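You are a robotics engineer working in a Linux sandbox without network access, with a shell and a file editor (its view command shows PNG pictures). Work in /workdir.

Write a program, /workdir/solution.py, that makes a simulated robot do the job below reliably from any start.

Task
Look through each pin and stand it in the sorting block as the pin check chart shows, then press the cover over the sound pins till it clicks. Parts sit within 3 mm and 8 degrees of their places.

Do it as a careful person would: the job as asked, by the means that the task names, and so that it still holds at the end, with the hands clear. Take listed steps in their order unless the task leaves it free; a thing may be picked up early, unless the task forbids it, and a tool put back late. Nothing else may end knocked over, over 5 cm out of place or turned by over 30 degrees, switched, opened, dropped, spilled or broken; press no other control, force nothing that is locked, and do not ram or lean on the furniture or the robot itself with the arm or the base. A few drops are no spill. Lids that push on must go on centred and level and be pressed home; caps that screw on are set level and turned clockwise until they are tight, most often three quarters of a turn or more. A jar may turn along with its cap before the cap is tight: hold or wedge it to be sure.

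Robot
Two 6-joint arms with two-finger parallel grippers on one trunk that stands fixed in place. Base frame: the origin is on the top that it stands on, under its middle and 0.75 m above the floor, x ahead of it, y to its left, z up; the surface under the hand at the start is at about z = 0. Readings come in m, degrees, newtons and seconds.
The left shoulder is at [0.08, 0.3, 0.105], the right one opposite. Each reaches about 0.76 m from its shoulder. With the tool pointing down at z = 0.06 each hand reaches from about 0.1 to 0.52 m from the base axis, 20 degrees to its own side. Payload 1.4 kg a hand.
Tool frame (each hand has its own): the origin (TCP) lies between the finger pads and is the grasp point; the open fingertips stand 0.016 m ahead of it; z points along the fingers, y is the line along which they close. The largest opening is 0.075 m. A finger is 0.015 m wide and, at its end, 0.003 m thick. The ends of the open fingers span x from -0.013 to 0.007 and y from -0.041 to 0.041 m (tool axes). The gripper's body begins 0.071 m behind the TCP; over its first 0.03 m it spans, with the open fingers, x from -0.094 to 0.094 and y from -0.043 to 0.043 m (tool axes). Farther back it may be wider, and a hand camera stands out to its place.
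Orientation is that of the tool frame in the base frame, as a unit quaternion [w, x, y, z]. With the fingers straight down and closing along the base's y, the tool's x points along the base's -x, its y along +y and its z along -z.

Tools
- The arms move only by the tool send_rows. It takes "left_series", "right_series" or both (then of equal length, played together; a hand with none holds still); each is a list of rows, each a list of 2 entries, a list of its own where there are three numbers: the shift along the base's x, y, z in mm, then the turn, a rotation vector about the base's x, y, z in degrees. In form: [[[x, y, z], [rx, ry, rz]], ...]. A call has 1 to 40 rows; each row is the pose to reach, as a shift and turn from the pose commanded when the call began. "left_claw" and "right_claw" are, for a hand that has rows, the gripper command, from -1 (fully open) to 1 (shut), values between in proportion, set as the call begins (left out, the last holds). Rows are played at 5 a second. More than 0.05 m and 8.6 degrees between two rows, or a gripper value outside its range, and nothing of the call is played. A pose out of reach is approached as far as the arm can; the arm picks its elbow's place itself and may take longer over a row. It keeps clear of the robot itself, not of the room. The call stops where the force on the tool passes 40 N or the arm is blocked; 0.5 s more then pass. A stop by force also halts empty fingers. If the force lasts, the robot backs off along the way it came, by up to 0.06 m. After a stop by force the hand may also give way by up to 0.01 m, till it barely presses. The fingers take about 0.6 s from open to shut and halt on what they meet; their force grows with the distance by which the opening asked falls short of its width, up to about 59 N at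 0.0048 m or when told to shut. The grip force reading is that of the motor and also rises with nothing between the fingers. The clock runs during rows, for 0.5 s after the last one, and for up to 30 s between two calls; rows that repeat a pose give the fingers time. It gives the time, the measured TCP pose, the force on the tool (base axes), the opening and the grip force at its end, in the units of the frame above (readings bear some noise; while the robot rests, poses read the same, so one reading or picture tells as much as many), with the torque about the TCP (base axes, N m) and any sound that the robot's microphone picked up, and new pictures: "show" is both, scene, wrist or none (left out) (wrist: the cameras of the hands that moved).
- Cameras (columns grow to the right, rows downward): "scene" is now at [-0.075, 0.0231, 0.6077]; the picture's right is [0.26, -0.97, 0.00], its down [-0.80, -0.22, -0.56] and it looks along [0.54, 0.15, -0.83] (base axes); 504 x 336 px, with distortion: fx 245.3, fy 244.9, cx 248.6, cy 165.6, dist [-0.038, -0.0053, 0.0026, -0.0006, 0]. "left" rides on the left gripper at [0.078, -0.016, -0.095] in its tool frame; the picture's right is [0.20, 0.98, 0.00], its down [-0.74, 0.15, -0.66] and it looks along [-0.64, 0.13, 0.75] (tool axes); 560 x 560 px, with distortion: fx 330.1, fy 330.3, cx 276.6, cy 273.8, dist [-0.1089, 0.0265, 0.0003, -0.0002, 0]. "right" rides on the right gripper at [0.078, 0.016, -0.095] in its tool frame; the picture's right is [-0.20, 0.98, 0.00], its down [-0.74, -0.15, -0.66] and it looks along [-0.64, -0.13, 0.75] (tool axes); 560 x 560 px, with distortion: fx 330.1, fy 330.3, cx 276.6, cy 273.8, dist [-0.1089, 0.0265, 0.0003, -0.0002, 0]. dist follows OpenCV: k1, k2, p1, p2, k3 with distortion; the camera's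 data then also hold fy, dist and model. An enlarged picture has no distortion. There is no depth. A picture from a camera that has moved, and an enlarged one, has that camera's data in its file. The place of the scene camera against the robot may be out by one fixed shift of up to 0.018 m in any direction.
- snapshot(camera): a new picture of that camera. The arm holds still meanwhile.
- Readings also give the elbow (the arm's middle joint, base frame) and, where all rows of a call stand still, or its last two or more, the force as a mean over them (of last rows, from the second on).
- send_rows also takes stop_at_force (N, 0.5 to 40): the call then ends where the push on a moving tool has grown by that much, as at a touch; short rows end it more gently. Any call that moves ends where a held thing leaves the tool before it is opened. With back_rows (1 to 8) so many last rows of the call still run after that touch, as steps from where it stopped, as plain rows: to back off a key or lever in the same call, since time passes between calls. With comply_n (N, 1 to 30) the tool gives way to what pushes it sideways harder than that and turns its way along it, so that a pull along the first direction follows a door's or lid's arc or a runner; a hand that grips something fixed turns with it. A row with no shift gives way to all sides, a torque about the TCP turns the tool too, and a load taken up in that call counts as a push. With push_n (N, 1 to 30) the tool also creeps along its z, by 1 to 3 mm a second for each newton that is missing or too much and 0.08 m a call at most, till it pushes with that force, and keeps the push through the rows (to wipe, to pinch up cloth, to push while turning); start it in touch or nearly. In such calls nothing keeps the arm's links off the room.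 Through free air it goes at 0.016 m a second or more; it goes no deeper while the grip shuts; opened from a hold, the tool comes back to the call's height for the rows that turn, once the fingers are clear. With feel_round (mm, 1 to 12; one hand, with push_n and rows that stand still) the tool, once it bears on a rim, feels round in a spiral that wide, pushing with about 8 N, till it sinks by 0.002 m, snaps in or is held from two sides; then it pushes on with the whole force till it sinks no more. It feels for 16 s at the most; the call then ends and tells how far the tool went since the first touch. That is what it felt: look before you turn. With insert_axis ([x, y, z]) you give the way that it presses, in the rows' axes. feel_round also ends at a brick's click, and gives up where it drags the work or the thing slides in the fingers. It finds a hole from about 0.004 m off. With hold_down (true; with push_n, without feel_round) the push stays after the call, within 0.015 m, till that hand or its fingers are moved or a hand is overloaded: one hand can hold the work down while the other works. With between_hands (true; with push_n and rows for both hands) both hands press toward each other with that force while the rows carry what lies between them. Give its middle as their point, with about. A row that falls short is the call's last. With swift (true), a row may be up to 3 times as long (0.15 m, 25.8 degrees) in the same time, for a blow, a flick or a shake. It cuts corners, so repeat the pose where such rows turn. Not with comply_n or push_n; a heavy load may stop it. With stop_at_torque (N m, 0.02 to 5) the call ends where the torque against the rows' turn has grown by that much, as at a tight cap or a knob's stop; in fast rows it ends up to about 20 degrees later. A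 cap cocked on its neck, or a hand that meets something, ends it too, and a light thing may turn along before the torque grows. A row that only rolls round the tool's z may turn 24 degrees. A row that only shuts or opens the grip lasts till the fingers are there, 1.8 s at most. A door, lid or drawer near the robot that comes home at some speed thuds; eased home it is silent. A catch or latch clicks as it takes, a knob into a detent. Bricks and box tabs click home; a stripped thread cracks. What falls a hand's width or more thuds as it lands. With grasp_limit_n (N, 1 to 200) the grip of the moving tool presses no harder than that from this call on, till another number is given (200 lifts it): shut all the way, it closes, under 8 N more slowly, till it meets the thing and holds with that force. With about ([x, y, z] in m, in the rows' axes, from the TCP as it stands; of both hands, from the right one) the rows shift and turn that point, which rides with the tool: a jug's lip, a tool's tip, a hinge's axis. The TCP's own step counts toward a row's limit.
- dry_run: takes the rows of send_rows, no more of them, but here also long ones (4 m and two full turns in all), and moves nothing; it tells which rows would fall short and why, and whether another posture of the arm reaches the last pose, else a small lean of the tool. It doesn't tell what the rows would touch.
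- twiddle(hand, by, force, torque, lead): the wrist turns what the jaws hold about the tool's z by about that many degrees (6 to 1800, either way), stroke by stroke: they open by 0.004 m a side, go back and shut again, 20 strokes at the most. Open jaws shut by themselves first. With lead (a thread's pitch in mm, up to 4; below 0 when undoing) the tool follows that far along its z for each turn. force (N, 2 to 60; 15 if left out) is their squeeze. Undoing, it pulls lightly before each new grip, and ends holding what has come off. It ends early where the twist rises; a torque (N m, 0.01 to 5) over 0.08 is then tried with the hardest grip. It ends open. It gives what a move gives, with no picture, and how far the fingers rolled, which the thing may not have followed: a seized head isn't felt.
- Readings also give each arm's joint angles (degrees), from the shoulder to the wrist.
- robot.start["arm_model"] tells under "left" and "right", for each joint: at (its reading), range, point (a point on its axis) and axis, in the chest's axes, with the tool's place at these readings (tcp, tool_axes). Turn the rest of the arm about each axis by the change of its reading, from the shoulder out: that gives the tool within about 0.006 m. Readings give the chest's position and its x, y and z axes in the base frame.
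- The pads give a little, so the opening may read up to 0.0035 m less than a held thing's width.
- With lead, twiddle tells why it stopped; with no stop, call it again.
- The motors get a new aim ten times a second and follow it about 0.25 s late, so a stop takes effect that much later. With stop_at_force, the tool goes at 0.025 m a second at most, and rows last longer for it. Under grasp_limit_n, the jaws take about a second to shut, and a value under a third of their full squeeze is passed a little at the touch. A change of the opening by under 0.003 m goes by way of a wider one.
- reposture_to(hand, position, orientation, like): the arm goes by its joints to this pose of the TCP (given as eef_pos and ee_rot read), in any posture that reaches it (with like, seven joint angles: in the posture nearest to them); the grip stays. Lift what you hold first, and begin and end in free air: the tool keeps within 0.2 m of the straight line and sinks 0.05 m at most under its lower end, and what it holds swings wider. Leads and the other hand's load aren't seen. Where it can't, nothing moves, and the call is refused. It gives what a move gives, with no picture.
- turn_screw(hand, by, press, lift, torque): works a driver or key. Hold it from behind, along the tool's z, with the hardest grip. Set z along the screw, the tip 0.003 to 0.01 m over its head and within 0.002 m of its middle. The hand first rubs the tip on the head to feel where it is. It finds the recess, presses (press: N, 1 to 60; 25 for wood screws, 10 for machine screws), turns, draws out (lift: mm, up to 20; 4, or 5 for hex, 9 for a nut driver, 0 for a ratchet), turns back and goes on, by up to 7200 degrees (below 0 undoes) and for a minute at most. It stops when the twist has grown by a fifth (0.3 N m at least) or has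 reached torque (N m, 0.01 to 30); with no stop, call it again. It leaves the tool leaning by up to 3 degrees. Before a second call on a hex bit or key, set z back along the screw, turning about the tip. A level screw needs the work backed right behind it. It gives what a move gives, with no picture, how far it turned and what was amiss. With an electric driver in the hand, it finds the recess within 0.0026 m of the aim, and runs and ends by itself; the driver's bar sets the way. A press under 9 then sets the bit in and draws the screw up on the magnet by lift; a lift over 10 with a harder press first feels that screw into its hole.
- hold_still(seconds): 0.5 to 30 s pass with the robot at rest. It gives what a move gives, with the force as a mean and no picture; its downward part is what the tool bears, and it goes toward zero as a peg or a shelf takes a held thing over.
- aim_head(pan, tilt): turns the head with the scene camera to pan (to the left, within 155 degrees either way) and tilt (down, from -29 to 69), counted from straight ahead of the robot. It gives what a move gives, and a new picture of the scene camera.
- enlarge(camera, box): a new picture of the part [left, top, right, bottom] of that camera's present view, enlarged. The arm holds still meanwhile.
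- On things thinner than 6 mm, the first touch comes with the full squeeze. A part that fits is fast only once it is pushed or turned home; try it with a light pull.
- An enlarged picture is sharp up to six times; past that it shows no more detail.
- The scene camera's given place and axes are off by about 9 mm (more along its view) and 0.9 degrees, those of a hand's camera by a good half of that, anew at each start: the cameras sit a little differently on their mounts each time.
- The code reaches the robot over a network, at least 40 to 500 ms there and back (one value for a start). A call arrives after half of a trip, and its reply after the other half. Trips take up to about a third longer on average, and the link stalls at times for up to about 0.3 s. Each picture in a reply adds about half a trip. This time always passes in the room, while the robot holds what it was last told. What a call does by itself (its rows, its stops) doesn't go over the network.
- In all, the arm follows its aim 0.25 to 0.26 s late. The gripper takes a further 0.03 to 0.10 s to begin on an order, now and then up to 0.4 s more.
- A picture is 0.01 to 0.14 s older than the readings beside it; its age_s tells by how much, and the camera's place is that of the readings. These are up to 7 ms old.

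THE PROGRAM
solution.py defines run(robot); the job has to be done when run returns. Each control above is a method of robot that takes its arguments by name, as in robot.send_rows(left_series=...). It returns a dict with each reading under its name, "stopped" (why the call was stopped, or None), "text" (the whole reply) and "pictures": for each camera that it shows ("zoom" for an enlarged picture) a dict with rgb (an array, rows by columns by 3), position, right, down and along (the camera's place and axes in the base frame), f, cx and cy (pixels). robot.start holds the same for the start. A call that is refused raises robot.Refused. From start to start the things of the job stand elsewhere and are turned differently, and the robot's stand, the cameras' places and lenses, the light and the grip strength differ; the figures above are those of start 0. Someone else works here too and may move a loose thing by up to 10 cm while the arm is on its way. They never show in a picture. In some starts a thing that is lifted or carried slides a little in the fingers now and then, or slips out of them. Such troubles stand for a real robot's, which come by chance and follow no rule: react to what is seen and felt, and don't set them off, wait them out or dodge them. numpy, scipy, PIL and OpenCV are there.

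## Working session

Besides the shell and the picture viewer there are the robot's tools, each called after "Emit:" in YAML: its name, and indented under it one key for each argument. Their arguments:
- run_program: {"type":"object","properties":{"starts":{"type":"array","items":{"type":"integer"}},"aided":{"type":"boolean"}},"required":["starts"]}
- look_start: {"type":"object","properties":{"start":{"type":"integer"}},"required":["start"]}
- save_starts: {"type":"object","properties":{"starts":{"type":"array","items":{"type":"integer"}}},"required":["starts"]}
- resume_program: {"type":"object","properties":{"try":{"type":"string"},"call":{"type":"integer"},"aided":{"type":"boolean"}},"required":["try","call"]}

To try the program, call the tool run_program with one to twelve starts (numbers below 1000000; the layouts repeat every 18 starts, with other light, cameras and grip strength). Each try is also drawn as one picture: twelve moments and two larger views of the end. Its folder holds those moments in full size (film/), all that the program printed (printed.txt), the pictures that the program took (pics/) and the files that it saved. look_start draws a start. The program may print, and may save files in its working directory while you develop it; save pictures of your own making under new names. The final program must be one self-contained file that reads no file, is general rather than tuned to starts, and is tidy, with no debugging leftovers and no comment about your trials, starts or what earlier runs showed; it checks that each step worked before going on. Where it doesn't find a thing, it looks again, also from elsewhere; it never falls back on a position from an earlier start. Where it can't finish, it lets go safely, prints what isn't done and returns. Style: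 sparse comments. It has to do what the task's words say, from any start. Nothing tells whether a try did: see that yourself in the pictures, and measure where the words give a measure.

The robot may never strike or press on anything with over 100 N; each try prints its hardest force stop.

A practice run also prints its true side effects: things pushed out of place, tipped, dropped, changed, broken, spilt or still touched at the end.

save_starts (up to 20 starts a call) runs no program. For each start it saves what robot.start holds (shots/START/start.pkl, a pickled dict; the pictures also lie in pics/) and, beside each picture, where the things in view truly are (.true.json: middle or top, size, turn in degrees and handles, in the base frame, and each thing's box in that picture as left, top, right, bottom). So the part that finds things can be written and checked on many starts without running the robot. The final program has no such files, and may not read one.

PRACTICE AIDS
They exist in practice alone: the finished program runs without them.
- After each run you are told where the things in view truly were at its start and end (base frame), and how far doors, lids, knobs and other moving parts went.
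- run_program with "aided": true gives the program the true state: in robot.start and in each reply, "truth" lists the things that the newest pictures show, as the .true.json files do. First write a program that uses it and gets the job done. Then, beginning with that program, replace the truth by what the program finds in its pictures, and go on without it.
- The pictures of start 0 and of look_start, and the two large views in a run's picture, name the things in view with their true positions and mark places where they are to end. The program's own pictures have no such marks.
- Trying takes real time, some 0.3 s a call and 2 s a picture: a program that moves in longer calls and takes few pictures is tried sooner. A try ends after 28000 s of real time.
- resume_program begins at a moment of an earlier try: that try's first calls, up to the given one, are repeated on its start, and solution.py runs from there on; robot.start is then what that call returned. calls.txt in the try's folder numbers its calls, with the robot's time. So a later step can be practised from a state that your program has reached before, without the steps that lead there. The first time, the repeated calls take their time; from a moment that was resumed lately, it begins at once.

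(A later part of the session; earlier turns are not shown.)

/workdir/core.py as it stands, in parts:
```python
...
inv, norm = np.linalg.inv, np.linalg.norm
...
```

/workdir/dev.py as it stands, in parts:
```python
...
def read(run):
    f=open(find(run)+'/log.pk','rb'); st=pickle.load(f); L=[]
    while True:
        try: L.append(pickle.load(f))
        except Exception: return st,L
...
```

```bash
cd /workdir && cat > tmp/moved.py <<'E'
import sys; sys.path.insert(0,'/workdir')
import dev,glob,numpy as np,json
from numpy.linalg import norm
BY=[.115,-.085,.015,-.085,.215,-.085,.015,.015,.015,.115,.015,-.085,-.085,.065,-.085,-.185,.115,.015]
for d in sorted(g for r in sys.argv[1:] for g in glob.glob('/workdir/runs/'+r+'*')):
    st,L=dev.read(d); k=int(d.split('start')[-1])%18; known=[]; laid=[]; out=[]
    for i,(n,a,w,r) in enumerate(L):
        if isinstance(r,str): continue
        if 'lay_down' in w and 'grip' in w:
            s='left' if 'left_series' in a else 'right'; laid.append(np.array(r[s+'_eef_pos'][:2]))
        for t in r.get('truth') or []:
            c=np.array(t['centre'])
            if (t['name'].endswith('pin') and c[2]<.0065) or ('cover' in t['name'] and c[2]<.039) or 'bar' in t['name']:
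                if all(norm(c-x)>.008 for x in known):
                    known.append(c)
                    if i>30 and all(norm(c[:2]-x)>.04 for x in laid[-3:]): out.append((i+1,w[0][:5],t['name'][:6],(np.round((c[:2]-(.29,BY[k]))*1000)).tolist()))
    print(d[-11:],out)
E
python3 tmp/moved.py 020 016 015
```

```text
/015_start0 [(194, 'lay_d', 'hollow', [-22.0, 328.0]), (233, 'lay_d', 'hollow', [-74.0, 383.0]), (267, 'lay_d', 'hollow', [-95.0, -279.0]), (339, 'lay_d', 'rusty ', [-23.0, 311.0])]
/015_start3 [(305, 'lay_d', 'hollow', [-44.0, -442.0])]
016_start19 [(148, 'rest', 'hollow', [70.0, 344.0]), (240, 'lay_d', 'hollow', [-74.0, 204.0]), (293, 'lay_d', 'hollow', [-119.0, -512.0]), (332, 'lay_d', 'blocke', [-9.0, -336.0]), (369, 'lay_d', 'hollow', [-54.0, 277.0]), (404, 'lay_d', 'hollow', [18.0, 293.0]), (439, 'lay_d', 'hollow', [-56.0, 185.0]), (525, 'rest', 'short ', [-90.0, 331.0]), (627, 'close', 'dust c', [108.0, -128.0]), (636, 'close', 'dust c', [163.0, -177.0]), (674, 'close', 'dust c', [163.0, -185.0])]
016_start22 [(68, 'rest', 'blocke', [-76.0, -480.0])]
016_start24 [(233, 'lay_d', 'hollow', [-4.0, 187.0]), (271, 'lay_d', 'rusty ', [-7.0, -444.0]), (308, 'lay_d', 'hollow', [-3.0, 383.0]), (342, 'lay_d', 'hollow', [-131.0, 76.0]), (464, 'lay_d', 'hollow', [49.0, -297.0])]
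016_start25 [(163, 'rest', 'hollow', [-69.0, 420.0]), (270, 'rest', 'hollow', [24.0, 405.0]), (353, 'lay_d', 'hollow', [-69.0, 368.0]), (426, 'lay_d', 'rusty ', [-132.0, -83.0]), (463, 'lay_d', 'hollow', [-70.0, -461.0]), (497, 'lay_d', 'hollow', [-102.0, -549.0]), (578, 'rest', 'hollow', [40.0, 241.0]), (625, 'lay_d', 'hollow', [-49.0, -551.0])]
016_start27 [(169, 'lay_d', 'hollow', [-24.0, 416.0]), (263, 'rest', 'hollow', [84.0, 329.0]), (279, 'lay_d', 'short ', [88.0, -601.0]), (301, 'lay_d', 'rusty ', [-128.0, -288.0]), (349, 'lay_d', 'hollow', [-59.0, -304.0]), (398, 'lay_d', 'blocke', [31.0, -323.0]), (481, 'lay_d', 'rusty ', [-26.0, 435.0])]
016_start33 [(201, 'rest', 'hollow', [-90.0, 330.0]), (284, 'rest', 'hollow', [-166.0, 132.0]), (342, 'rest', 'hollow', [35.0, 437.0]), (447, 'lay_d', 'hollow', [-133.0, -492.0]), (483, 'lay_d', 'rusty ', [-134.0, -438.0]), (524, 'lay_d', 'hollow', [-116.0, -403.0]), (609, 'rest', 'blocke', [-77.0, 185.0]), (665, 'rest', 'hollow', [-22.0, 383.0]), (723, 'rest', 'hollow', [139.0, 452.0])]
020_start37 [(317, 'lay_d', 'hollow', [-43.0, -335.0]), (352, 'lay_d', 'hollow', [-56.0, 382.0]), (386, 'lay_d', 'hollow', [-58.0, 276.0])]
020_start38 [(131, 'lay_d', 'rusty ', [63.0, -512.0]), (168, 'lay_d', 'hollow', [-58.0, 260.0]), (204, 'lay_d', 'hollow', [51.0, 420.0]), (239, 'lay_d', 'hollow', [-44.0, -511.0]), (275, 'lay_d', 'hollow', [-75.0, 186.0]), (310, 'lay_d', 'hollow', [136.0, -405.0]), (446, 'lay_d', 'hollow', [-73.0, 404.0])]
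020_start40 [(192, 'lay_d', 'hollow', [-133.0, 402.0]), (226, 'lay_d', 'hollow', [-146.0, -392.0]), (297, 'lay_d', 'hollow', [-60.0, 292.0]), (371, 'lay_d', 'rusty ', [85.0, -318.0]), (411, 'lay_d', 'rusty ', [16.0, -465.0]), (469, 'lay_d', 'hollow', [-164.0, -282.0]), (490, 'rest', 'hollow', [-19.0, -573.0])]
020_start48 [(266, 'lay_d', 'hollow', [-4.0, 278.0]), (301, 'lay_d', 'hollow', [-109.0, -424.0]), (336, 'lay_d', 'hollow', [-76.0, 203.0]), (371, 'lay_d', 'rusty ', [-112.0, 148.0])]
020_start62 [(218, 'lay_d', 'hollow', [-44.0, 328.0]), (253, 'lay_d', 'hollow', [28.0, 419.0]), (292, 'lay_d', 'hollow', [-116.0, 96.0]), (329, 'lay_d', 'hollow', [-77.0, 185.0]), (366, 'lay_d', 'rusty ', [-7.0, 258.0])]
020_start65 [(165, 'lay_d', 'hollow', [64.0, 422.0]), (201, 'lay_d', 'hollow', [-112.0, 25.0]), (237, 'lay_d', 'blocke', [-20.0, -532.0]), (272, 'lay_d', 'hollow', [-4.0, -372.0]), (308, 'lay_d', 'rusty ', [-94.0, -514.0]), (348, 'lay_d', 'hollow', [-60.0, 259.0]), (429, 'lay_d', 'rusty ', [47.0, 420.0]), (464, 'lay_d', 'hollow', [69.0, -424.0]), (533, 'lay_d', 'hollow', [12.0, 274.0])]
020_start68 [(225, 'lay_d', 'hollow', [16.0, -371.0]), (263, 'lay_d', 'rusty ', [-75.0, -426.0]), (340, 'lay_d', 'hollow', [-162.0, -533.0]), (377, 'lay_d', 'hollow', [-145.0, -443.0])]
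020_start81 [(167, 'lay_d', 'hollow', [-80.0, -299.0]), (207, 'lay_d', 'short ', [-46.0, -477.0]), (242, 'lay_d', 'blocke', [-63.0, -406.0]), (315, 'lay_d', 'hollow', [-20.0, 257.0]), (352, 'lay_d', 'hollow', [25.0, -424.0]), (388, 'lay_d', 'rusty ', [-57.0, 204.0]), (446, 'lay_d', 'rusty ', [150.0, -388.0]), (479, 'close', 'dust c', [-157.0, -159.0])]
```

```bash
cd /workdir; ls; cat src/10_geom* src/20_arm*
```

```text
__pycache__
ana.py
build.py
core.py
dev.py
ed.py
lib0.py
mont.py
pics
pics.py
runs
shots
show.py
solution.py
src
start0
tmp
vis0.py
"""Check clevis pins, stand them in the sorting block, and press the cover over the sound ones.

Lengths are in metres, angles in radians, poses are 4x4 matrices. The sorting block is the
reference for everything: the head and both arms are calibrated against it while the job runs.
"""
import itertools
import re
from collections import namedtuple

import cv2
import numpy as np
from scipy.optimize import least_squares
from scipy.spatial.transform import Rotation

DEG = np.pi / 180
X, Y, Z = 0, 1, 2
inv, norm = np.linalg.inv, np.linalg.norm


class Snag(Exception):
    """A step did not work out."""


# ---------------------------------------------------------------- geometry

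def turn(axis, angle):
    angle = np.asarray(angle, float)
    pose = np.broadcast_to(np.eye(4), angle.shape + (4, 4)).copy()
    i, j = (axis + 1) % 3, (axis + 2) % 3
    pose[..., i, i] = pose[..., j, j] = np.cos(angle)
    pose[..., j, i], pose[..., i, j] = np.sin(angle), -np.sin(angle)
    return pose


def vec(*parts):
    return np.stack(np.broadcast_arrays(*parts), -1).astype(float)


def shift(x=0.0, y=0.0, z=0.0):
    offset = vec(x, y, z)
    pose = np.broadcast_to(np.eye(4), offset.shape[:-1] + (4, 4)).copy()
    pose[..., :3, 3] = offset
    return pose


def twist(six):
    pose = shift(*six[:3])
    pose[:3, :3] = Rotation.from_rotvec(six[3:]).as_matrix()
    return pose


def spin(pose):
    return Rotation.from_matrix(pose[..., :3, :3]).as_rotvec()


def place(pose):
    return pose[..., :3, 3]


def untwist(pose):
    return np.concatenate([place(pose), spin(pose)], -1)


def heading(pose):
    return np.arctan2(pose[..., 1, 0], pose[..., 0, 0])


def flat(x, y, z, yaw):
    return shift(x, y, z) @ turn(Z, yaw)


def carry(pose, points):
    points = np.asarray(points, float)
    origin = place(pose) if pose.ndim == 2 else place(pose)[..., None, :]
    return points @ pose[..., :3, :3].swapaxes(-1, -2) + origin


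def blend(a, b, share):
    """The pose that far along the straight way from a to b."""
    pose = a.copy()
    pose[..., :3, :3] = a[..., :3, :3] @ Rotation.from_rotvec(share * spin(inv(a) @ b)).as_matrix()
    pose[..., :3, 3] += share * (place(b) - place(a))
    return pose


def unit(v):
    return v / norm(v, axis=-1, keepdims=True)


def steps(low, high, step):
    return np.linspace(low, high, int(round((high - low) / step)) + 1)


def grid(*axes):
    return [a.ravel() for a in np.meshgrid(*axes, indexing="ij")]


def corners(xs, ys, zs):
    return vec(*grid(xs, ys, zs))


# ---------------------------------------------------------------- the parts

RADIUS, LONG, SHORT = 0.006, 0.048, 0.038
TOP, DEPTH, RIM = 0.030, 0.020, 0.0073
# In the block's frame: origin under the white block's middle, x away from the robot.
WHITE, RED = (-0.032, 0.032, -0.080, 0.080), (-0.052, 0.052, -0.2338, -0.1154)
PLATE = (-0.060, 0.060, -0.240, 0.112)
HOLES = [("sound", x, y) for x in (0.016, -0.016) for y in (0.064, 0.032, 0.0, -0.032, -0.064)]
HOLES += [(kind, x, y) for kind, x in (("blocked", 0.034), ("rusty", 0.0))
          for y in (-0.1334, -0.1656)]
HOLES += [("short", -0.034, -0.1334)]
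MIDDLE = np.array([0.0, -0.07, TOP])
COVER, KNOB = (0.167, 0.071, 0.056), (0.050, 0.014, 0.076)


# ---------------------------------------------------------------- arms

LINKS = np.array([0.264, 0.245, 0.07395])
FLANGE = shift(0.16635, 0, -0.044) @ turn(Y, 90 * DEG)
DOWN = turn(Y, 180 * DEG)
LOW = np.array([-140, -88, -62, -88, -88, -118]) * DEG
HIGH = np.array([140, 118, 85, 88, 88, 118]) * DEG
PARKED = np.array([0, -40, 12, 20, 0, 0]) * DEG
# Spread of the calibration: foot pose, joint zeros, camera mount, link lengths.
TRIM = np.r_[0.015, 0.015, 0.005, np.array([0.6, 0.6, 1.5, 1.5, 2, 2, 3, 3, 5]) * DEG,
             [0.004] * 3, [0.6 * DEG] * 3, [0.002] * 3]
STIFFNESS = np.array([80, 80, 80, 10, 10, 10])
STICTION = np.array([0.1, 0.25, 0.25, 0.15, 0.2, 0.15]) * DEG
PLAY = np.r_[[0.0006] * 3, [0.15 * DEG] * 3]
FINGER = np.array([(0.006, 0.016), (-0.006, 0.016), (-0.032, -0.011), (-0.053, -0.030),
                   (-0.071, -0.041), (-0.091, -0.050), (-0.094, -0.071), (0.007, -0.071),
                   (0.007, -0.045), (0.007, -0.011)])


def frames(q, links=LINKS):
    """Shoulder, elbow, both wrist joints and the tool, seen from the arm's foot."""
    q = np.moveaxis(q, -1, 0)
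    shoulder = turn(Z, q[0]) @ shift(0.02) @ turn(Y, q[1])
    elbow = shoulder @ shift(z=links[0]) @ turn(Y, q[2])
    pitch = elbow @ shift(links[1], 0, 0.06) @ turn(Y, q[3])
    wrist = pitch @ shift(links[2]) @ turn(Z, q[4])
    return shoulder, elbow, pitch, wrist, wrist @ turn(X, q[5]) @ FLANGE


def angles(tool, links=LINKS):
    """Inverse of frames; NaN where the pose is out of reach."""
    wrist = tool @ inv(FLANGE)
    x, y, z = np.moveaxis(place(wrist), -1, 0)
    swing, out = np.arctan2(y, x), np.hypot(x, y)
    m = turn(Z, -swing) @ wrist
    pitch = np.arctan2(-m[..., 2, 0], m[..., 0, 0])
    r, z = out - 0.02 - links[2] * np.cos(pitch), z + links[2] * np.sin(pitch)
    upper, fore, span = links[0], np.hypot(links[1], 0.06), np.hypot(r, z)
    span = np.where((span < upper + fore) & (span > 0.05), span, np.nan)
    lean = np.arctan2(r, z) - np.arccos((upper**2 + span**2 - fore**2) / (2 * upper * span))
    bend = (np.pi / 2 + np.arctan2(0.06, links[1])
            - np.arccos((upper**2 + fore**2 - span**2) / (2 * upper * fore)))
    return vec(swing, lean, bend, (pitch - lean - bend + np.pi) % (2 * np.pi) - np.pi,
               np.arcsin(np.clip(m[..., 1, 0], -1, 1)), np.arctan2(-m[..., 1, 2], m[..., 1, 1]))


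def slack(q):
    """Distance from the joint limits; also runs out as the wrist comes over the arm's foot."""
    lean, fore, pitch = np.moveaxis(np.cumsum(q[..., 1:4], -1), -1, 0)
    out = 0.02 + LINKS @ np.array([np.sin(lean), np.cos(fore), np.cos(pitch)]).reshape(3, -1)
    out = out.reshape(lean.shape) + 0.06 * np.sin(fore)
    limits = np.minimum(q - LOW, HIGH - q).min(-1)
    return np.nan_to_num(np.minimum(limits, (out - 0.065) * 4), nan=-1.0)


def lean_tool(azimuth, tilt):
    """Fingers down, their tips swung toward the azimuth by the tilt."""
    return turn(Z, azimuth) @ turn(Y, -tilt) @ DOWN


def finger_points(profile, width, side):
    x, z = profile.T
    thick = np.interp(z, [-0.071, -0.045, -0.011, 0.016], [0.032, 0.030, 0.009, 0.003])
    return np.vstack([vec(x, side * (width / 2 + share * thick), z) for share in (0, 1)])


def hand_balls(width, side):
    """The hand as balls (x, y, z, radius) in the tool's frame."""
    outline = np.vstack([np.linspace(a, b, int(norm(b - a) / 0.008) + 1, endpoint=False)
                         for a, b in zip(FINGER, np.roll(FINGER, -1, 0))])
    skin = np.vstack([finger_points(outline, width, 1), finger_points(outline, width, -1),
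                      corners(steps(-0.094, 0.007, 0.02), steps(-0.05, 0.05, 0.02), [-0.071]),
                      corners([-0.094, -0.044, 0.007], [-0.05, 0, 0.05], [-0.09])])
    motor = [(-0.044, 0, z, 0.034) for z in (-0.11, -0.14, -0.17)] + [(-0.085, 0, -0.12, 0.025)]
    stalk = [(x, -side * x * 0.2, -0.13 + x * 0.2, 0.012) for x in (0.0, 0.02, 0.04, 0.06)]
    camera = [(0.089, -side * 0.018, -0.108, 0.019)]
    return np.vstack([np.c_[skin, np.zeros(len(skin))], motor, stalk, camera])


class Arm:
    def __init__(self, link, name):
        self.link, self.name, self.side = link, name, 1 if name == "left" else -1
        self.foot = shift(0.06, 0.3 * self.side, 0.105)
        self.aim = self.reading()
        self.mount = inv(self.aim) @ Camera(link.state["pictures"][name]).pose
        self.trim, self.sightings, self.touches = np.zeros(len(TRIM)), [], []
        self.barred, self.lost = [], False
        self.take()

    def sense(self, what):
        return np.asarray(self.link.state[f"{self.name}_{what}"], float)

    def reading(self):
        pose = shift(*self.sense("eef_pos"))
        pose[:3, :3] = Rotation.from_quat(np.roll(self.sense("ee_rot"), -1)).as_matrix()
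        return pose

    @property
    def width(self):
        return float(self.sense("gripper_width"))

    @property
    def q(self):
        return angles(inv(self.foot) @ self.reading())

    @property
    def q_aim(self):
        return angles(inv(self.foot) @ self.aim)

    @property
    def base(self):
        return self.foot @ twist(self.trim[:6])

    def frames(self, q, trim=None):
        trim = self.trim if trim is None else trim
        base = self.foot @ twist(trim[:6])
        return [base @ f for f in frames(q + trim[6:12], LINKS + trim[18:])]

    def tool(self, q=None):
        return self.frames(self.q if q is None else q)[-1]

    def solve(self, tool):
        return angles(inv(self.base) @ tool, LINKS + self.trim[18:]) - self.trim[6:12]

    @property
    def lens(self):
        return self.mount @ twist(self.trim[12:18])

    def eye(self, q, trim=None):
        trim = self.trim if trim is None else trim
        return self.frames(q, trim)[-1] @ self.mount @ twist(trim[12:18])

    def calibrate(self, pose, spread):
        """Take in one measured pose of the hand's camera and fit the arm's model anew."""
        weight = np.linalg.cholesky(inv(spread + np.diag(PLAY**2))).T
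        self.sightings.append((self.q, inv(pose), weight))
        self.refit()

    def refit(self):
        q, back, weights = map(np.array, zip(*self.sightings))
        touches = np.reshape(self.touches, (-1, 6))

        def misfit(scaled):
            error = (weights @ untwist(back @ self.eye(q, scaled * TRIM))[..., None]).ravel()
            tips = carry(self.frames(touches, scaled * TRIM)[-1], vec([-0.006, 0.006], 0, 0.016))
            error = np.r_[error, tips[..., 2].min(1) / 0.0012]
            return np.r_[error / (1 + (error / 3)**2)**0.25, scaled]

        self.trim = least_squares(misfit, self.trim / TRIM, method="lm").x * TRIM

    def hand(self):
        """The fingers and the gripper's body as convex pieces in the tool's frame."""
        pieces = [finger_points(FINGER[rows], self.width, side) for side in (1, -1)
                  for rows in ([0, 1, 2, 9], [2, 3, 4, 5, 6, 7, 8, 9])]
        return pieces + [corners([-0.094, 0.012], [-0.056, 0.056], [-0.066, -0.09])]

    def view(self, picture):
        """The hand camera's picture, placed in the room, with the hand itself masked."""
        camera = Camera(picture, self.lens)
        camera.hide(self.hand(), 4 if len(self.sightings) > 3 else 14)
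        camera.pose = self.tool() @ self.lens
        return camera

    def rows(self, path, pace):
        """Reading poses along a path of joint angles, eased in and out."""
        path = np.vstack([self.q_aim, path])
        if not np.isfinite(path).all():
            raise Snag(f"out of the {self.name} arm's reach")
        fine = np.vstack([np.linspace(a, b, 12, endpoint=False) for a, b in zip(path, path[1:])]
                         + [path[-1]])
        poses = frames(fine)[-1]
        change = untwist(inv(poses[:-1]) @ poses[1:])
        cost = np.max([norm(change[:, :3], axis=1) / 0.04, norm(change[:, 3:], axis=1) / (7 * DEG),
                       abs(np.diff(fine, axis=0)).max(1) / (9 * DEG)], 0)
        cost = np.r_[0, np.cumsum(cost / pace + 1e-9)]
        share = np.cumsum(np.r_[0.5, np.ones(int(cost[-1])), 0.5, 0.2])
        q = vec(*[np.interp(share / share[-1] * cost[-1], cost, joint) for joint in fine.T])
        return self.foot @ frames(np.vstack([q, q[-1]]))[-1]

    def encode(self, poses):
        moves = (place(poses) - place(self.aim)) * 1000
        turns = spin(poses @ inv(self.aim)) / DEG
        return {f"{self.name}_series": np.stack([moves, turns], 1).tolist()}

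    def play(self, poses, opening=None, look=False, **options):
        if opening is not None:
            options[f"{self.name}_claw"] = float(np.clip(1 - 2 * opening / 0.075, -1, 1))
        while len(poses):
            near = norm(spin(poses[:40] @ inv(self.aim)), axis=1) < 165 * DEG
            count = len(near) if near.all() else int(near.argmin())
            part, poses = poses[:count], poses[count:]
            if look and not len(poses):
                options["show"] = "wrist"
            reply = self.link.call("send_rows", **self.encode(part), **options)
            self.aim = part[-1]
            short = re.search(r"hand out of reach.*?row (\d+)(.*)", reply["text"])
            if short:
                self.give_up(short[0], angles(inv(self.foot) @ part[min(int(short[1]), count) - 1]))
            if reply["stopped"]:
                self.give_up(reply["stopped"], None if "left the tool" in reply["stopped"] else self.q)
        return self.view(reply["pictures"][self.name]) if look else None

    def give_up(self, reason, q):
        """Keep away from this posture from now on; what the arm is aimed at is no longer known."""
        self.barred += [] if q is None else [q]
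        self.aim, self.lost = self.reading(), True
        raise Snag(f"{self.name} arm: {reason}")

    def settle(self, q):
        """Go the last bit to a posture by an absolute command, so that the aim is known again."""
        aim = self.foot @ frames(q)[-1]
        turned = np.roll(Rotation.from_matrix(aim[:3, :3]).as_quat(), 1)
        self.link.call("reposture_to", hand=self.name, position=place(aim).tolist(),
                       orientation=turned.tolist())
        self.aim, self.lost = aim, False

    def follow(self, path, pace=1.0, **options):
        return self.play(self.rows(path, pace), **options)

    def line(self, tool):
        path = self.solve(np.array([blend(self.tool(), tool, t) for t in steps(0.125, 1, 0.125)]))
        if slack(path).min() < 0:
            raise Snag(f"{self.name} arm is at the end of its reach")
        return path

    def strain(self, q, force):
        """How far the soft joints must be aimed beyond q for the tool to exert this force."""
        moved = place(self.tool(q + 1e-4 * np.eye(6))) - place(self.tool(q))
        return moved @ force / 1e-4 / STIFFNESS

    def steer(self, q, pace=0.4, **options):
        """A short move that ends on q: each joint is aimed ahead by what holds it back."""
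        now, sag = self.q, self.strain(q, (0, 0, self.weight))
        way, pull = np.sign(q - now) * (abs(q - now) > 0.08 * DEG), self.q_aim - now - sag
        lead = sag + np.where(way, way * np.clip(way * pull, STICTION, 2 * STICTION),
                              np.clip(pull, -STICTION, STICTION))
        return self.follow([now + lead, q + lead], pace, **options)

    def push(self, force, wiggle=0.0):
        """Press straight down from where the tool stands, swaying sideways to ease a part in."""
        sway = [(1, 0), (-1, 0), (0, 1), (0, -1)] * (wiggle > 0) + [(0, 0)]
        q = self.q
        self.follow([q + self.strain(q, (x * wiggle, y * wiggle, -force)) for x, y in sway], 0.25)

    def above(self, tool, height=0.045):
        """Joint angles over a pose; at a joint's limit the hand leans a little instead."""
        q = np.clip(self.solve(shift(z=height) @ tool), LOW + 3 * DEG, HIGH - 3 * DEG)
        rise = place(self.tool(q))[..., 2:] - place(tool)[..., 2:]
        return np.where(rise > 0.7 * height, q, np.nan)

    def take(self, held=None, balls=None, weight=0.0):
        """Note what is in the fingers: its pose in the tool's frame, its bulk and its weight."""
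        self.held, self.weight = held, weight
        self.load = None if held is None else np.c_[carry(held, balls[:, :3]), balls[:, 3]]

    def grip(self, opening, **options):
        return self.play(np.array([self.aim] * 4), opening=opening, **options)


class Link:
    """The robot, with its latest readings."""

    def __init__(self, robot):
        self.robot, self.state, self.clicked = robot, robot.start, False

    def call(self, control, **arguments):
        try:
            reply = getattr(self.robot, control)(**arguments)
        except self.robot.Refused as reason:
            raise Snag(f"{control} refused: {reason}") from None
        if "left_eef_pos" in reply:
            self.state = reply
            self.clicked |= bool(re.search(r"heard:.*(snap|click)", reply["text"]))
        return reply
```

```bash
cd /workdir; cat src/30_cam* src/40_find*
```

```text
# ---------------------------------------------------------------- cameras

def sample(image, uv):
    shape = uv.shape[:-1]
    uv = np.clip(uv, -9, 9000).astype(np.float32).reshape(-1, shape[-1], 2)
    values = cv2.remap(image, uv, None, cv2.INTER_LINEAR, borderMode=cv2.BORDER_REPLICATE)
    return values.reshape(shape + image.shape[2:])


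def blur(image, sigma):
    return cv2.GaussianBlur(image.astype(np.float32), (0, 0), sigma)


def tint(rgb, a=0, b=1):
    """Log ratio of two colour channels: by default low on the mat, about zero on steel."""
    return np.log((rgb[..., a] + 8) / (rgb[..., b] + 8))


class Camera:
    def __init__(self, picture, pose=None):
        self.rgb = np.asarray(picture["rgb"], np.float32)
        self.focus = np.array([picture["f"], picture.get("fy", picture["f"])])
        self.centre = np.array([picture["cx"], picture["cy"]])
        self.dist = np.array(picture.get("dist", np.zeros(5)), float)
        if pose is None:
            u, _, v = np.linalg.svd(np.array([picture[k] for k in ("right", "down", "along")]).T)
            pose = shift(*picture["position"])
            pose[:3, :3] = u @ v
        self.pose = pose
        self.open = np.zeros(self.rgb.shape[:2], np.float32)
        self.open[2:-2, 2:-2] = 1

    def pixels(self, points, pose=None):
        x, y, z = np.moveaxis(carry(inv(self.pose if pose is None else pose), points), -1, 0)
        x, y = x / np.maximum(z, 1e-3), y / np.maximum(z, 1e-3)
        k1, k2, p1, p2, k3 = self.dist
        r = np.minimum(x * x + y * y, 2.5)
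        gain = 1 + r * (k1 + r * (k2 + r * k3))
        return vec(x * gain + 2 * p1 * x * y + p2 * (r + 2 * x * x),
                   y * gain + 2 * p2 * x * y + p1 * (r + 2 * y * y)) * self.focus + self.centre

    def hide(self, pieces, margin):
        """Mask what lies behind these convex bodies."""
        for points in pieces:
            if carry(inv(self.pose), points)[:, 2].min() > 0.005:
                hull = cv2.convexHull(np.clip(self.pixels(points), -9000, 9000).astype(np.int32))
                cv2.fillConvexPoly(self.open, hull, 0)
                cv2.polylines(self.open, [hull], True, 0, 2 * margin + 1)

    def colours(self, points):
        """The colour at each point, and whether it is in sight."""
        uv = self.pixels(points)
        return sample(self.rgb, uv), sample(self.open, uv) > 0.99


def block_edges(block, filled=()):
    """Points on the rims of the holes and of both blocks, with the way to their bright side."""
    points, inward = [], []
    ring = vec(np.cos(np.arange(16) * np.pi / 8), np.sin(np.arange(16) * np.pi / 8), 0)
    for index, (_, x, y) in enumerate(HOLES):
        if index not in filled:
            points.append(ring * RIM + (x, y, TOP))
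            inward.append(ring)
    for x0, x1, y0, y1 in (WHITE, RED):
        loop = vec([x0, x1, x1, x0], [y0, y0, y1, y1], TOP)
        for a, b in zip(loop, np.roll(loop, -1, 0)):
            points.append(np.linspace(a, b, 22)[1:-1])
            inward.append(np.tile(np.cross([0, 0, 1], unit(b - a)), (20, 1)))
    return carry(block, np.vstack(points)), np.vstack(inward) @ block[:3, :3].T


def search_pose(camera, block, span):
    """Try turns of the camera within the span till the block's edges fall into place."""
    points, inward = (a[::2] for a in block_edges(block))
    image = np.log(blur(camera.rgb[..., 0], 1.5) + 15)
    image[camera.open == 0] = np.nan
    sight = unit(carry(inv(camera.pose) @ block, MIDDLE))
    reach = steps(-1, 1, 0.5 * DEG / span) * np.minimum(span, 8 * DEG) * camera.focus[0]
    offsets = vec(*grid(reach, reach))[:, None]
    best = (-1.0,)
    for roll, nearer in zip(*grid(steps(-span, span, 2 * DEG), (-0.02, 0, 0.02))):
        pose = camera.pose @ twist(np.r_[sight * nearer, sight * roll])
        bright, dark = (sample(image, camera.pixels(points + inward * d, pose) + offsets)
                        for d in (0.004, -0.005))
        score = np.nansum(np.clip(bright - dark, -0.4, 0.4), 1)
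        if score.max() > best[0]:
            best = score.max(), pose, offsets[score.argmax()]
    _, pose, offset = best
    seen = points[sample(camera.open, camera.pixels(points, pose) + offset) > 0]
    goal = camera.pixels(seen, pose) + offset
    fit = least_squares(lambda d: np.r_[(camera.pixels(seen, pose @ twist(d)) - goal).ravel(),
                                        d[:3] * 300], np.zeros(6))
    return pose @ twist(fit.x)


def fit_edges(camera, points, inward, tangents, posed, prior, ranges):
    """Refine the camera pose posed(change) on edges: the share that fit, change, covariance."""
    image = blur(camera.rgb[..., 0], 0.6)
    change = np.zeros(6)
    for reach in ranges:
        now = posed(change)
        uv = camera.pixels(points, now)
        along = camera.pixels(points + tangents * 1e-4, now) - uv
        normal = unit(along[:, ::-1] * (1, -1) + 1e-12)
        normal *= np.sign(((camera.pixels(points + inward * 1e-4, now) - uv) * normal).sum(1))[:, None]
        offsets = steps(-reach - 1, reach + 1, 0.25)
        lines = uv[:, None] + normal[:, None] * offsets[:, None]
        profile, visible = sample(image, lines), sample(camera.open, lines).min(1) > 0.99
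        rise, offsets = profile[:, 4:] - profile[:, :-4], offsets[2:-2]
        peak = (rise * np.exp(-0.5 * (offsets / reach)**2)).argmax(1)
        inner = np.clip(peak, 2, len(offsets) - 3)
        a, b, c = (rise[np.arange(len(peak)), inner + k] for k in (-2, 0, 2))
        found = offsets[inner] + np.clip(0.25 * (a - c) / np.minimum(a - 2 * b + c, -1e-3), -0.5, 0.5)
        good = visible & (peak == inner) & (b > 0.04 * profile.mean(1))
        if good.sum() < 25:
            return 0.0, change, None
        at, edge, normal = points[good], (uv + normal * found[:, None])[good], normal[good]

        def misfit(scaled):
            error = ((camera.pixels(at, posed(scaled * prior)) - edge) * normal).sum(1)
            soft = reach / 4
            return np.r_[np.sign(error) * soft * np.sqrt(np.log1p((error / soft)**2)), scaled]

        fit = least_squares(misfit, change / prior, method="lm")
        change = fit.x * prior
    share = (abs(fit.fun[:-6]) < 0.55).sum() / max(visible.sum(), 50)
    return share, change, inv(fit.jac.T @ fit.jac) * np.outer(prior, prior)


def fit_pose(camera, block, pose, prior, filled=(), ranges=(7, 5, 3, 2)):
    points, inward = block_edges(block, filled)
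    share, change, spread = fit_edges(camera, points, inward, np.cross(inward, (0, 0, 1)),
                                      lambda d: pose @ twist(d), prior, ranges)
    return share, pose @ twist(change), spread


def fit_cover(camera, cover):
    """Refine the clear cover's place and heading on its outline, which is paler inside.

    Its lower rim is left out near the block, whose edges would be taken for it.
    """
    tips = carry(cover, corners((-0.5, 0.5), (-0.5, 0.5), (0, 1)) * COVER)
    loop = tips[cv2.convexHull(camera.pixels(tips).astype(np.float32), returnPoints=False)[:, 0]]
    lines = [np.linspace(a, b, int(norm(b - a) / 0.003)) for a, b in zip(loop, np.roll(loop, -1, 0))]
    points = np.vstack([line[1:-1] for line in lines])
    tangents = unit(np.vstack([line[2:] - line[:-2] for line in lines]))
    if place(cover)[2] > 0.003:
        upper = points[:, 2] > place(cover)[2] + 0.02
        points, tangents = points[upper], tangents[upper]
    prior = np.r_[0.004, 0.004, 0.0001, 0.05 * DEG, 0.05 * DEG, 2 * DEG]
    share, change, _ = fit_edges(camera, points, unit(tips.mean(0) - points), tangents,
                                 lambda d: cover @ inv(cover @ twist(d)) @ camera.pose,
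                                 prior, (12, 8, 5, 3))
    return share, cover @ twist(change)


def locate(camera, block, span, filled=()):
    """Search and refine; the rows of holes repeat, so one pitch either way is tried as well."""
    best = fit_pose(camera, block, search_pose(camera, block, span), doubt(0.03, 4), filled)
    others = [fit_pose(camera, block, block @ shift(y=y) @ inv(block) @ best[1], doubt(0.03, 4), filled)
              for y in (-0.032, 0.032) if best[0] < 0.85]
    return max([best] + others, key=lambda fit: fit[0])


def doubt(metres, degrees):
    return np.r_[[metres] * 3, [degrees * DEG] * 3]


def plane(xs, ys, z):
    return vec(xs[:, None], ys[None], z)


def spot_block(camera):
    """Rough pose of the sorting block: a white slab with a red one on its right."""
    cell = 0.004
    xs, ys = steps(0.0, 0.52, cell), steps(-0.7, 0.6, cell)
    rgb, seen = camera.colours(plane(xs, ys, TOP))
    red = (seen & (tint(rgb) > 0.6) & (rgb[..., 0] > 70)).astype(np.float32)
    white = (seen & (abs(tint(rgb)) < 0.3) & (rgb.min(-1) > 110)).astype(np.float32)
    patch, best = plane(steps(-0.18, 0.18, cell), steps(-0.28, 0.28, cell), 0), (0.45, None)
    for yaw in steps(-30, 30, 3) * DEG:
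        x, y, _ = np.moveaxis(carry(turn(Z, -yaw), patch), -1, 0)
        score = 0
        for image, (x0, x1, y0, y1) in ((white, WHITE), (red, RED)):
            outside = np.max([x0 - x, x - x1, y0 - y, y - y1], 0)
            inner, border = outside < 0, (outside > 0.004) & (outside < 0.025)
            score = score + cv2.filter2D(image, -1, inner / inner.sum() - border / border.sum()) / 2
        i, j = np.unravel_index(score.argmax(), score.shape)
        if score[i, j] > best[0]:
            best = score[i, j], flat(xs[i], ys[j], 0, yaw)
    return best[1]


# ---------------------------------------------------------------- finding things

class Pin:
    def __init__(self, pose, length=LONG):
        self.pose, self.length, self.failures = pose, length, 0
        self.rusty = self.blocked = self.whole = self.sure = False

    @property
    def kind(self):
        if self.rusty:
            return "rusty"
        return "short" if self.length == SHORT else "blocked" if self.blocked else "sound"

    @property
    def balls(self):
        return vec(steps(-1, 1, 0.4) * (self.length / 2 - RADIUS), 0, 0, RADIUS)

    def near(self, pins, reach=0.02):
        gaps = [norm(place(pin.pose) - place(self.pose)) for pin in pins]
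        return pins[np.argmin(gaps)] if gaps and min(gaps) < reach else None


def off_mat(rgb, seen, cell):
    """From 0 on the mat to 1 on slim things that are not green."""
    shade = tint(rgb)
    usual = np.median(shade[seen])
    coded = np.clip(np.where(seen, shade, usual) * 80 + 200, 0, 255).astype(np.uint8)
    mat = np.minimum(cv2.medianBlur(coded, int(0.03 / cell) * 2 + 1) / 80 - 2.5, 0.4 * usual)
    image = (np.clip((shade - mat) / np.maximum(-mat, 0.2), 0, 1) * seen).astype(np.float32)
    size = int(0.018 / cell) * 2 + 1
    disc = cv2.getStructuringElement(cv2.MORPH_ELLIPSE, (size, size))
    return image - cv2.dilate(cv2.morphologyEx(image, cv2.MORPH_OPEN, disc), np.ones((3, 3)))


def find_pins(camera, xs, ys):
    """Rough poses of the pins lying in this area."""
    cell, points = xs[1] - xs[0], plane(xs, ys, RADIUS)
    rgb, seen = camera.colours(points)
    if seen.sum() < 500:
        return []
    image = np.maximum(off_mat(blur(rgb, 0.001 / cell), seen, cell), 0)
    _, labels, boxes, _ = cv2.connectedComponentsWithStats((image > 0.4).astype(np.uint8))
    image[(boxes[:, 2:4].max(1) * cell > 0.12)[labels] & (labels > 0)] = 0
    patch, yaws = plane(*[steps(-20, 20, 1) * cell] * 2, 0), steps(0, 170, 10) * DEG
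    scores = []
    for yaw in yaws:
        u, v, _ = np.moveaxis(abs(carry(turn(Z, -yaw), patch)), -1, 0)
        body, flanks = (u < 0.022) & (v < 0.0045), (u < 0.022) & (abs(v - 0.012) < 0.002)
        scores.append(cv2.filter2D(image, -1, body / body.sum() - 0.7 * flanks / flanks.sum()))
    best, which, poses = np.max(scores, 0), np.argmax(scores, 0), []
    while best.max() > 0.38:
        i, j = np.unravel_index(best.argmax(), best.shape)
        poses.append(flat(xs[i], ys[j], RADIUS, yaws[which[i, j]]))
        u, v, _ = np.moveaxis(abs(carry(inv(poses[-1]), points)), -1, 0)
        best[(u < 0.042) & (v < 0.011)] = 0
    return poses


def measure_pin(camera, pose):
    """Refine a lying pin. Its length counts as known only if both ends show against the mat."""
    us, vs = steps(-0.04, 0.04, 0.0004), steps(-0.022, 0.022, 0.0004)
    rows = abs(us) < 0.015
    for attempt in range(7):
        rgb, seen = camera.colours(carry(pose, plane(us, vs, 0)))
        shade = tint(blur(rgb, 1.0))
        beside = seen & (abs(vs) > 0.009) & (abs(us) < 0.03)[:, None]
        body = seen & (abs(vs) < 0.003) & rows[:, None]
        if beside.sum() < 400 or body.sum() < 400:
            return None
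        mat, metal = np.median(shade[beside]), np.percentile(shade[body], 65)
        if metal - mat < 0.07:
            return None
        cover = np.clip((shade - mat) / (metal - mat) * 2 - 0.4, 0, 1) * seen
        weight = (cover * (abs(vs) < 0.009))[rows] + 1e-6
        slope, aside = np.polyfit(us[rows], weight @ vs / weight.sum(1), 1, w=weight.sum(1))
        run = np.cumsum(cover[:, abs(vs - aside) < 0.002].mean(1) - 0.5)
        first = np.argmin(np.where(us < -0.006, run, np.inf))
        last = np.argmax(np.where(us > 0.006, run, -np.inf))
        ends = us[[first, last]] + 0.0002
        clear = []
        for beyond in (ends[0] - us, us - ends[1]):
            past = (abs(beyond - 0.003) < 0.0015)[:, None] & (abs(vs) < 0.004)
            flanks = [cover[abs(beyond + 0.004) < 0.004][:, abs(vs - v) < 0.002].mean()
                      for v in (-0.012, 0.012)]
            clear.append(past.any() and seen[past].all() and max(flanks) < 0.5)
        pose = pose @ flat(0, aside, 0, np.arctan(slope))
        sight = carry(inv(pose), place(camera.pose)) - vec(ends, 0, 0)
        ends += np.array([0.005, -0.005]) * abs(sight[:, 0]) / norm(sight[:, 1:], axis=1)
        pose = pose @ shift(ends.mean())
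        if attempt and max(abs(ends.mean()), abs(aside), abs(slope) * 0.02) < 0.0006:
            break
    else:
        return None
    length = np.ptp(ends)
    if not (0.028 < length < 0.06 if all(clear) else any(clear) and length > 0.022):
        return None
    pin = Pin(pose, SHORT if all(clear) and length < 0.043 else LONG)
    pin.pose = pose @ shift((length - LONG) / 2 * (int(clear[1]) - int(clear[0])))
    pin.rusty, pin.whole = np.median(shade[body]) > 0.25, all(clear)
    return pin


def read_bore(camera, end):
    """Look at a pin end-on: is its bore blocked (True), clear (False), or neither (None)?"""
    cell = 0.0003
    across = steps(-0.018, 0.018, cell)
    rgb, _ = camera.colours(carry(end, vec(0, across[:, None], across[None])))
    rgb = blur(rgb, 1.2)
    green = np.clip(tint(rgb) / min(np.percentile(tint(rgb), 20), -0.2), 0, 1)
    gold = np.clip(tint(rgb, 0, 2) - np.median(tint(rgb, 0, 2)[abs(green - 0.1) < 0.3]), 0, 1)
    inner = slice(20, -20)

    def spot(image):
        ring = [np.roll(image, (round(r * np.cos(a)), round(r * np.sin(a))), (0, 1))
                for a in np.arange(12) * np.pi / 6 for r in (0.0042 / cell,)]
        return (blur(image, 0.0006 / cell) - np.max(ring, 0))[inner, inner].max()

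    clear, plug = spot(green), spot(gold)
    return None if (clear > 0.45) == (plug > 0.4) else bool(plug > 0.4)


def footprints(camera, test, low, high, xs, ys):
    """Pose, length and width of upright things of one colour that reach from low to high."""
    mask = np.ones((len(xs), len(ys)), bool)
    for z in (low, high):
        rgb, seen = camera.colours(plane(xs, ys, z))
        found = (seen & test(blur(rgb, 0.6))).astype(np.uint8)
        mask &= cv2.morphologyEx(found, cv2.MORPH_CLOSE, np.ones((int(0.005 / (xs[1] - xs[0])) | 1,) * 2)) > 0
    mask = cv2.morphologyEx(mask.astype(np.uint8), cv2.MORPH_OPEN, np.ones((3, 3)))
    count, labels = cv2.connectedComponents(mask)
    found = []
    for label in range(1, count):
        i, j = np.nonzero(labels == label)
        points = np.c_[xs[i], ys[j]]
        size, axes = np.linalg.eigh(np.cov(points.T))
        found.append((flat(*points.mean(0), 0, np.arctan2(axes[1, 1], axes[0, 1])),
                      *np.sqrt(12 * size[::-1])))
    return sorted(found, key=lambda thing: -thing[1] * thing[2])


def knob_green(rgb):
    """Yellower than the mat; where the light pales that, brighter as well."""
    score = tint(rgb, 1, 2) + 0.2 * np.log(rgb[..., 1] + 8)
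    return (score - np.median(score) > 0.19) & (tint(rgb) < -0.35)


def brown(rgb):
    return tint(rgb) > 0.2
```

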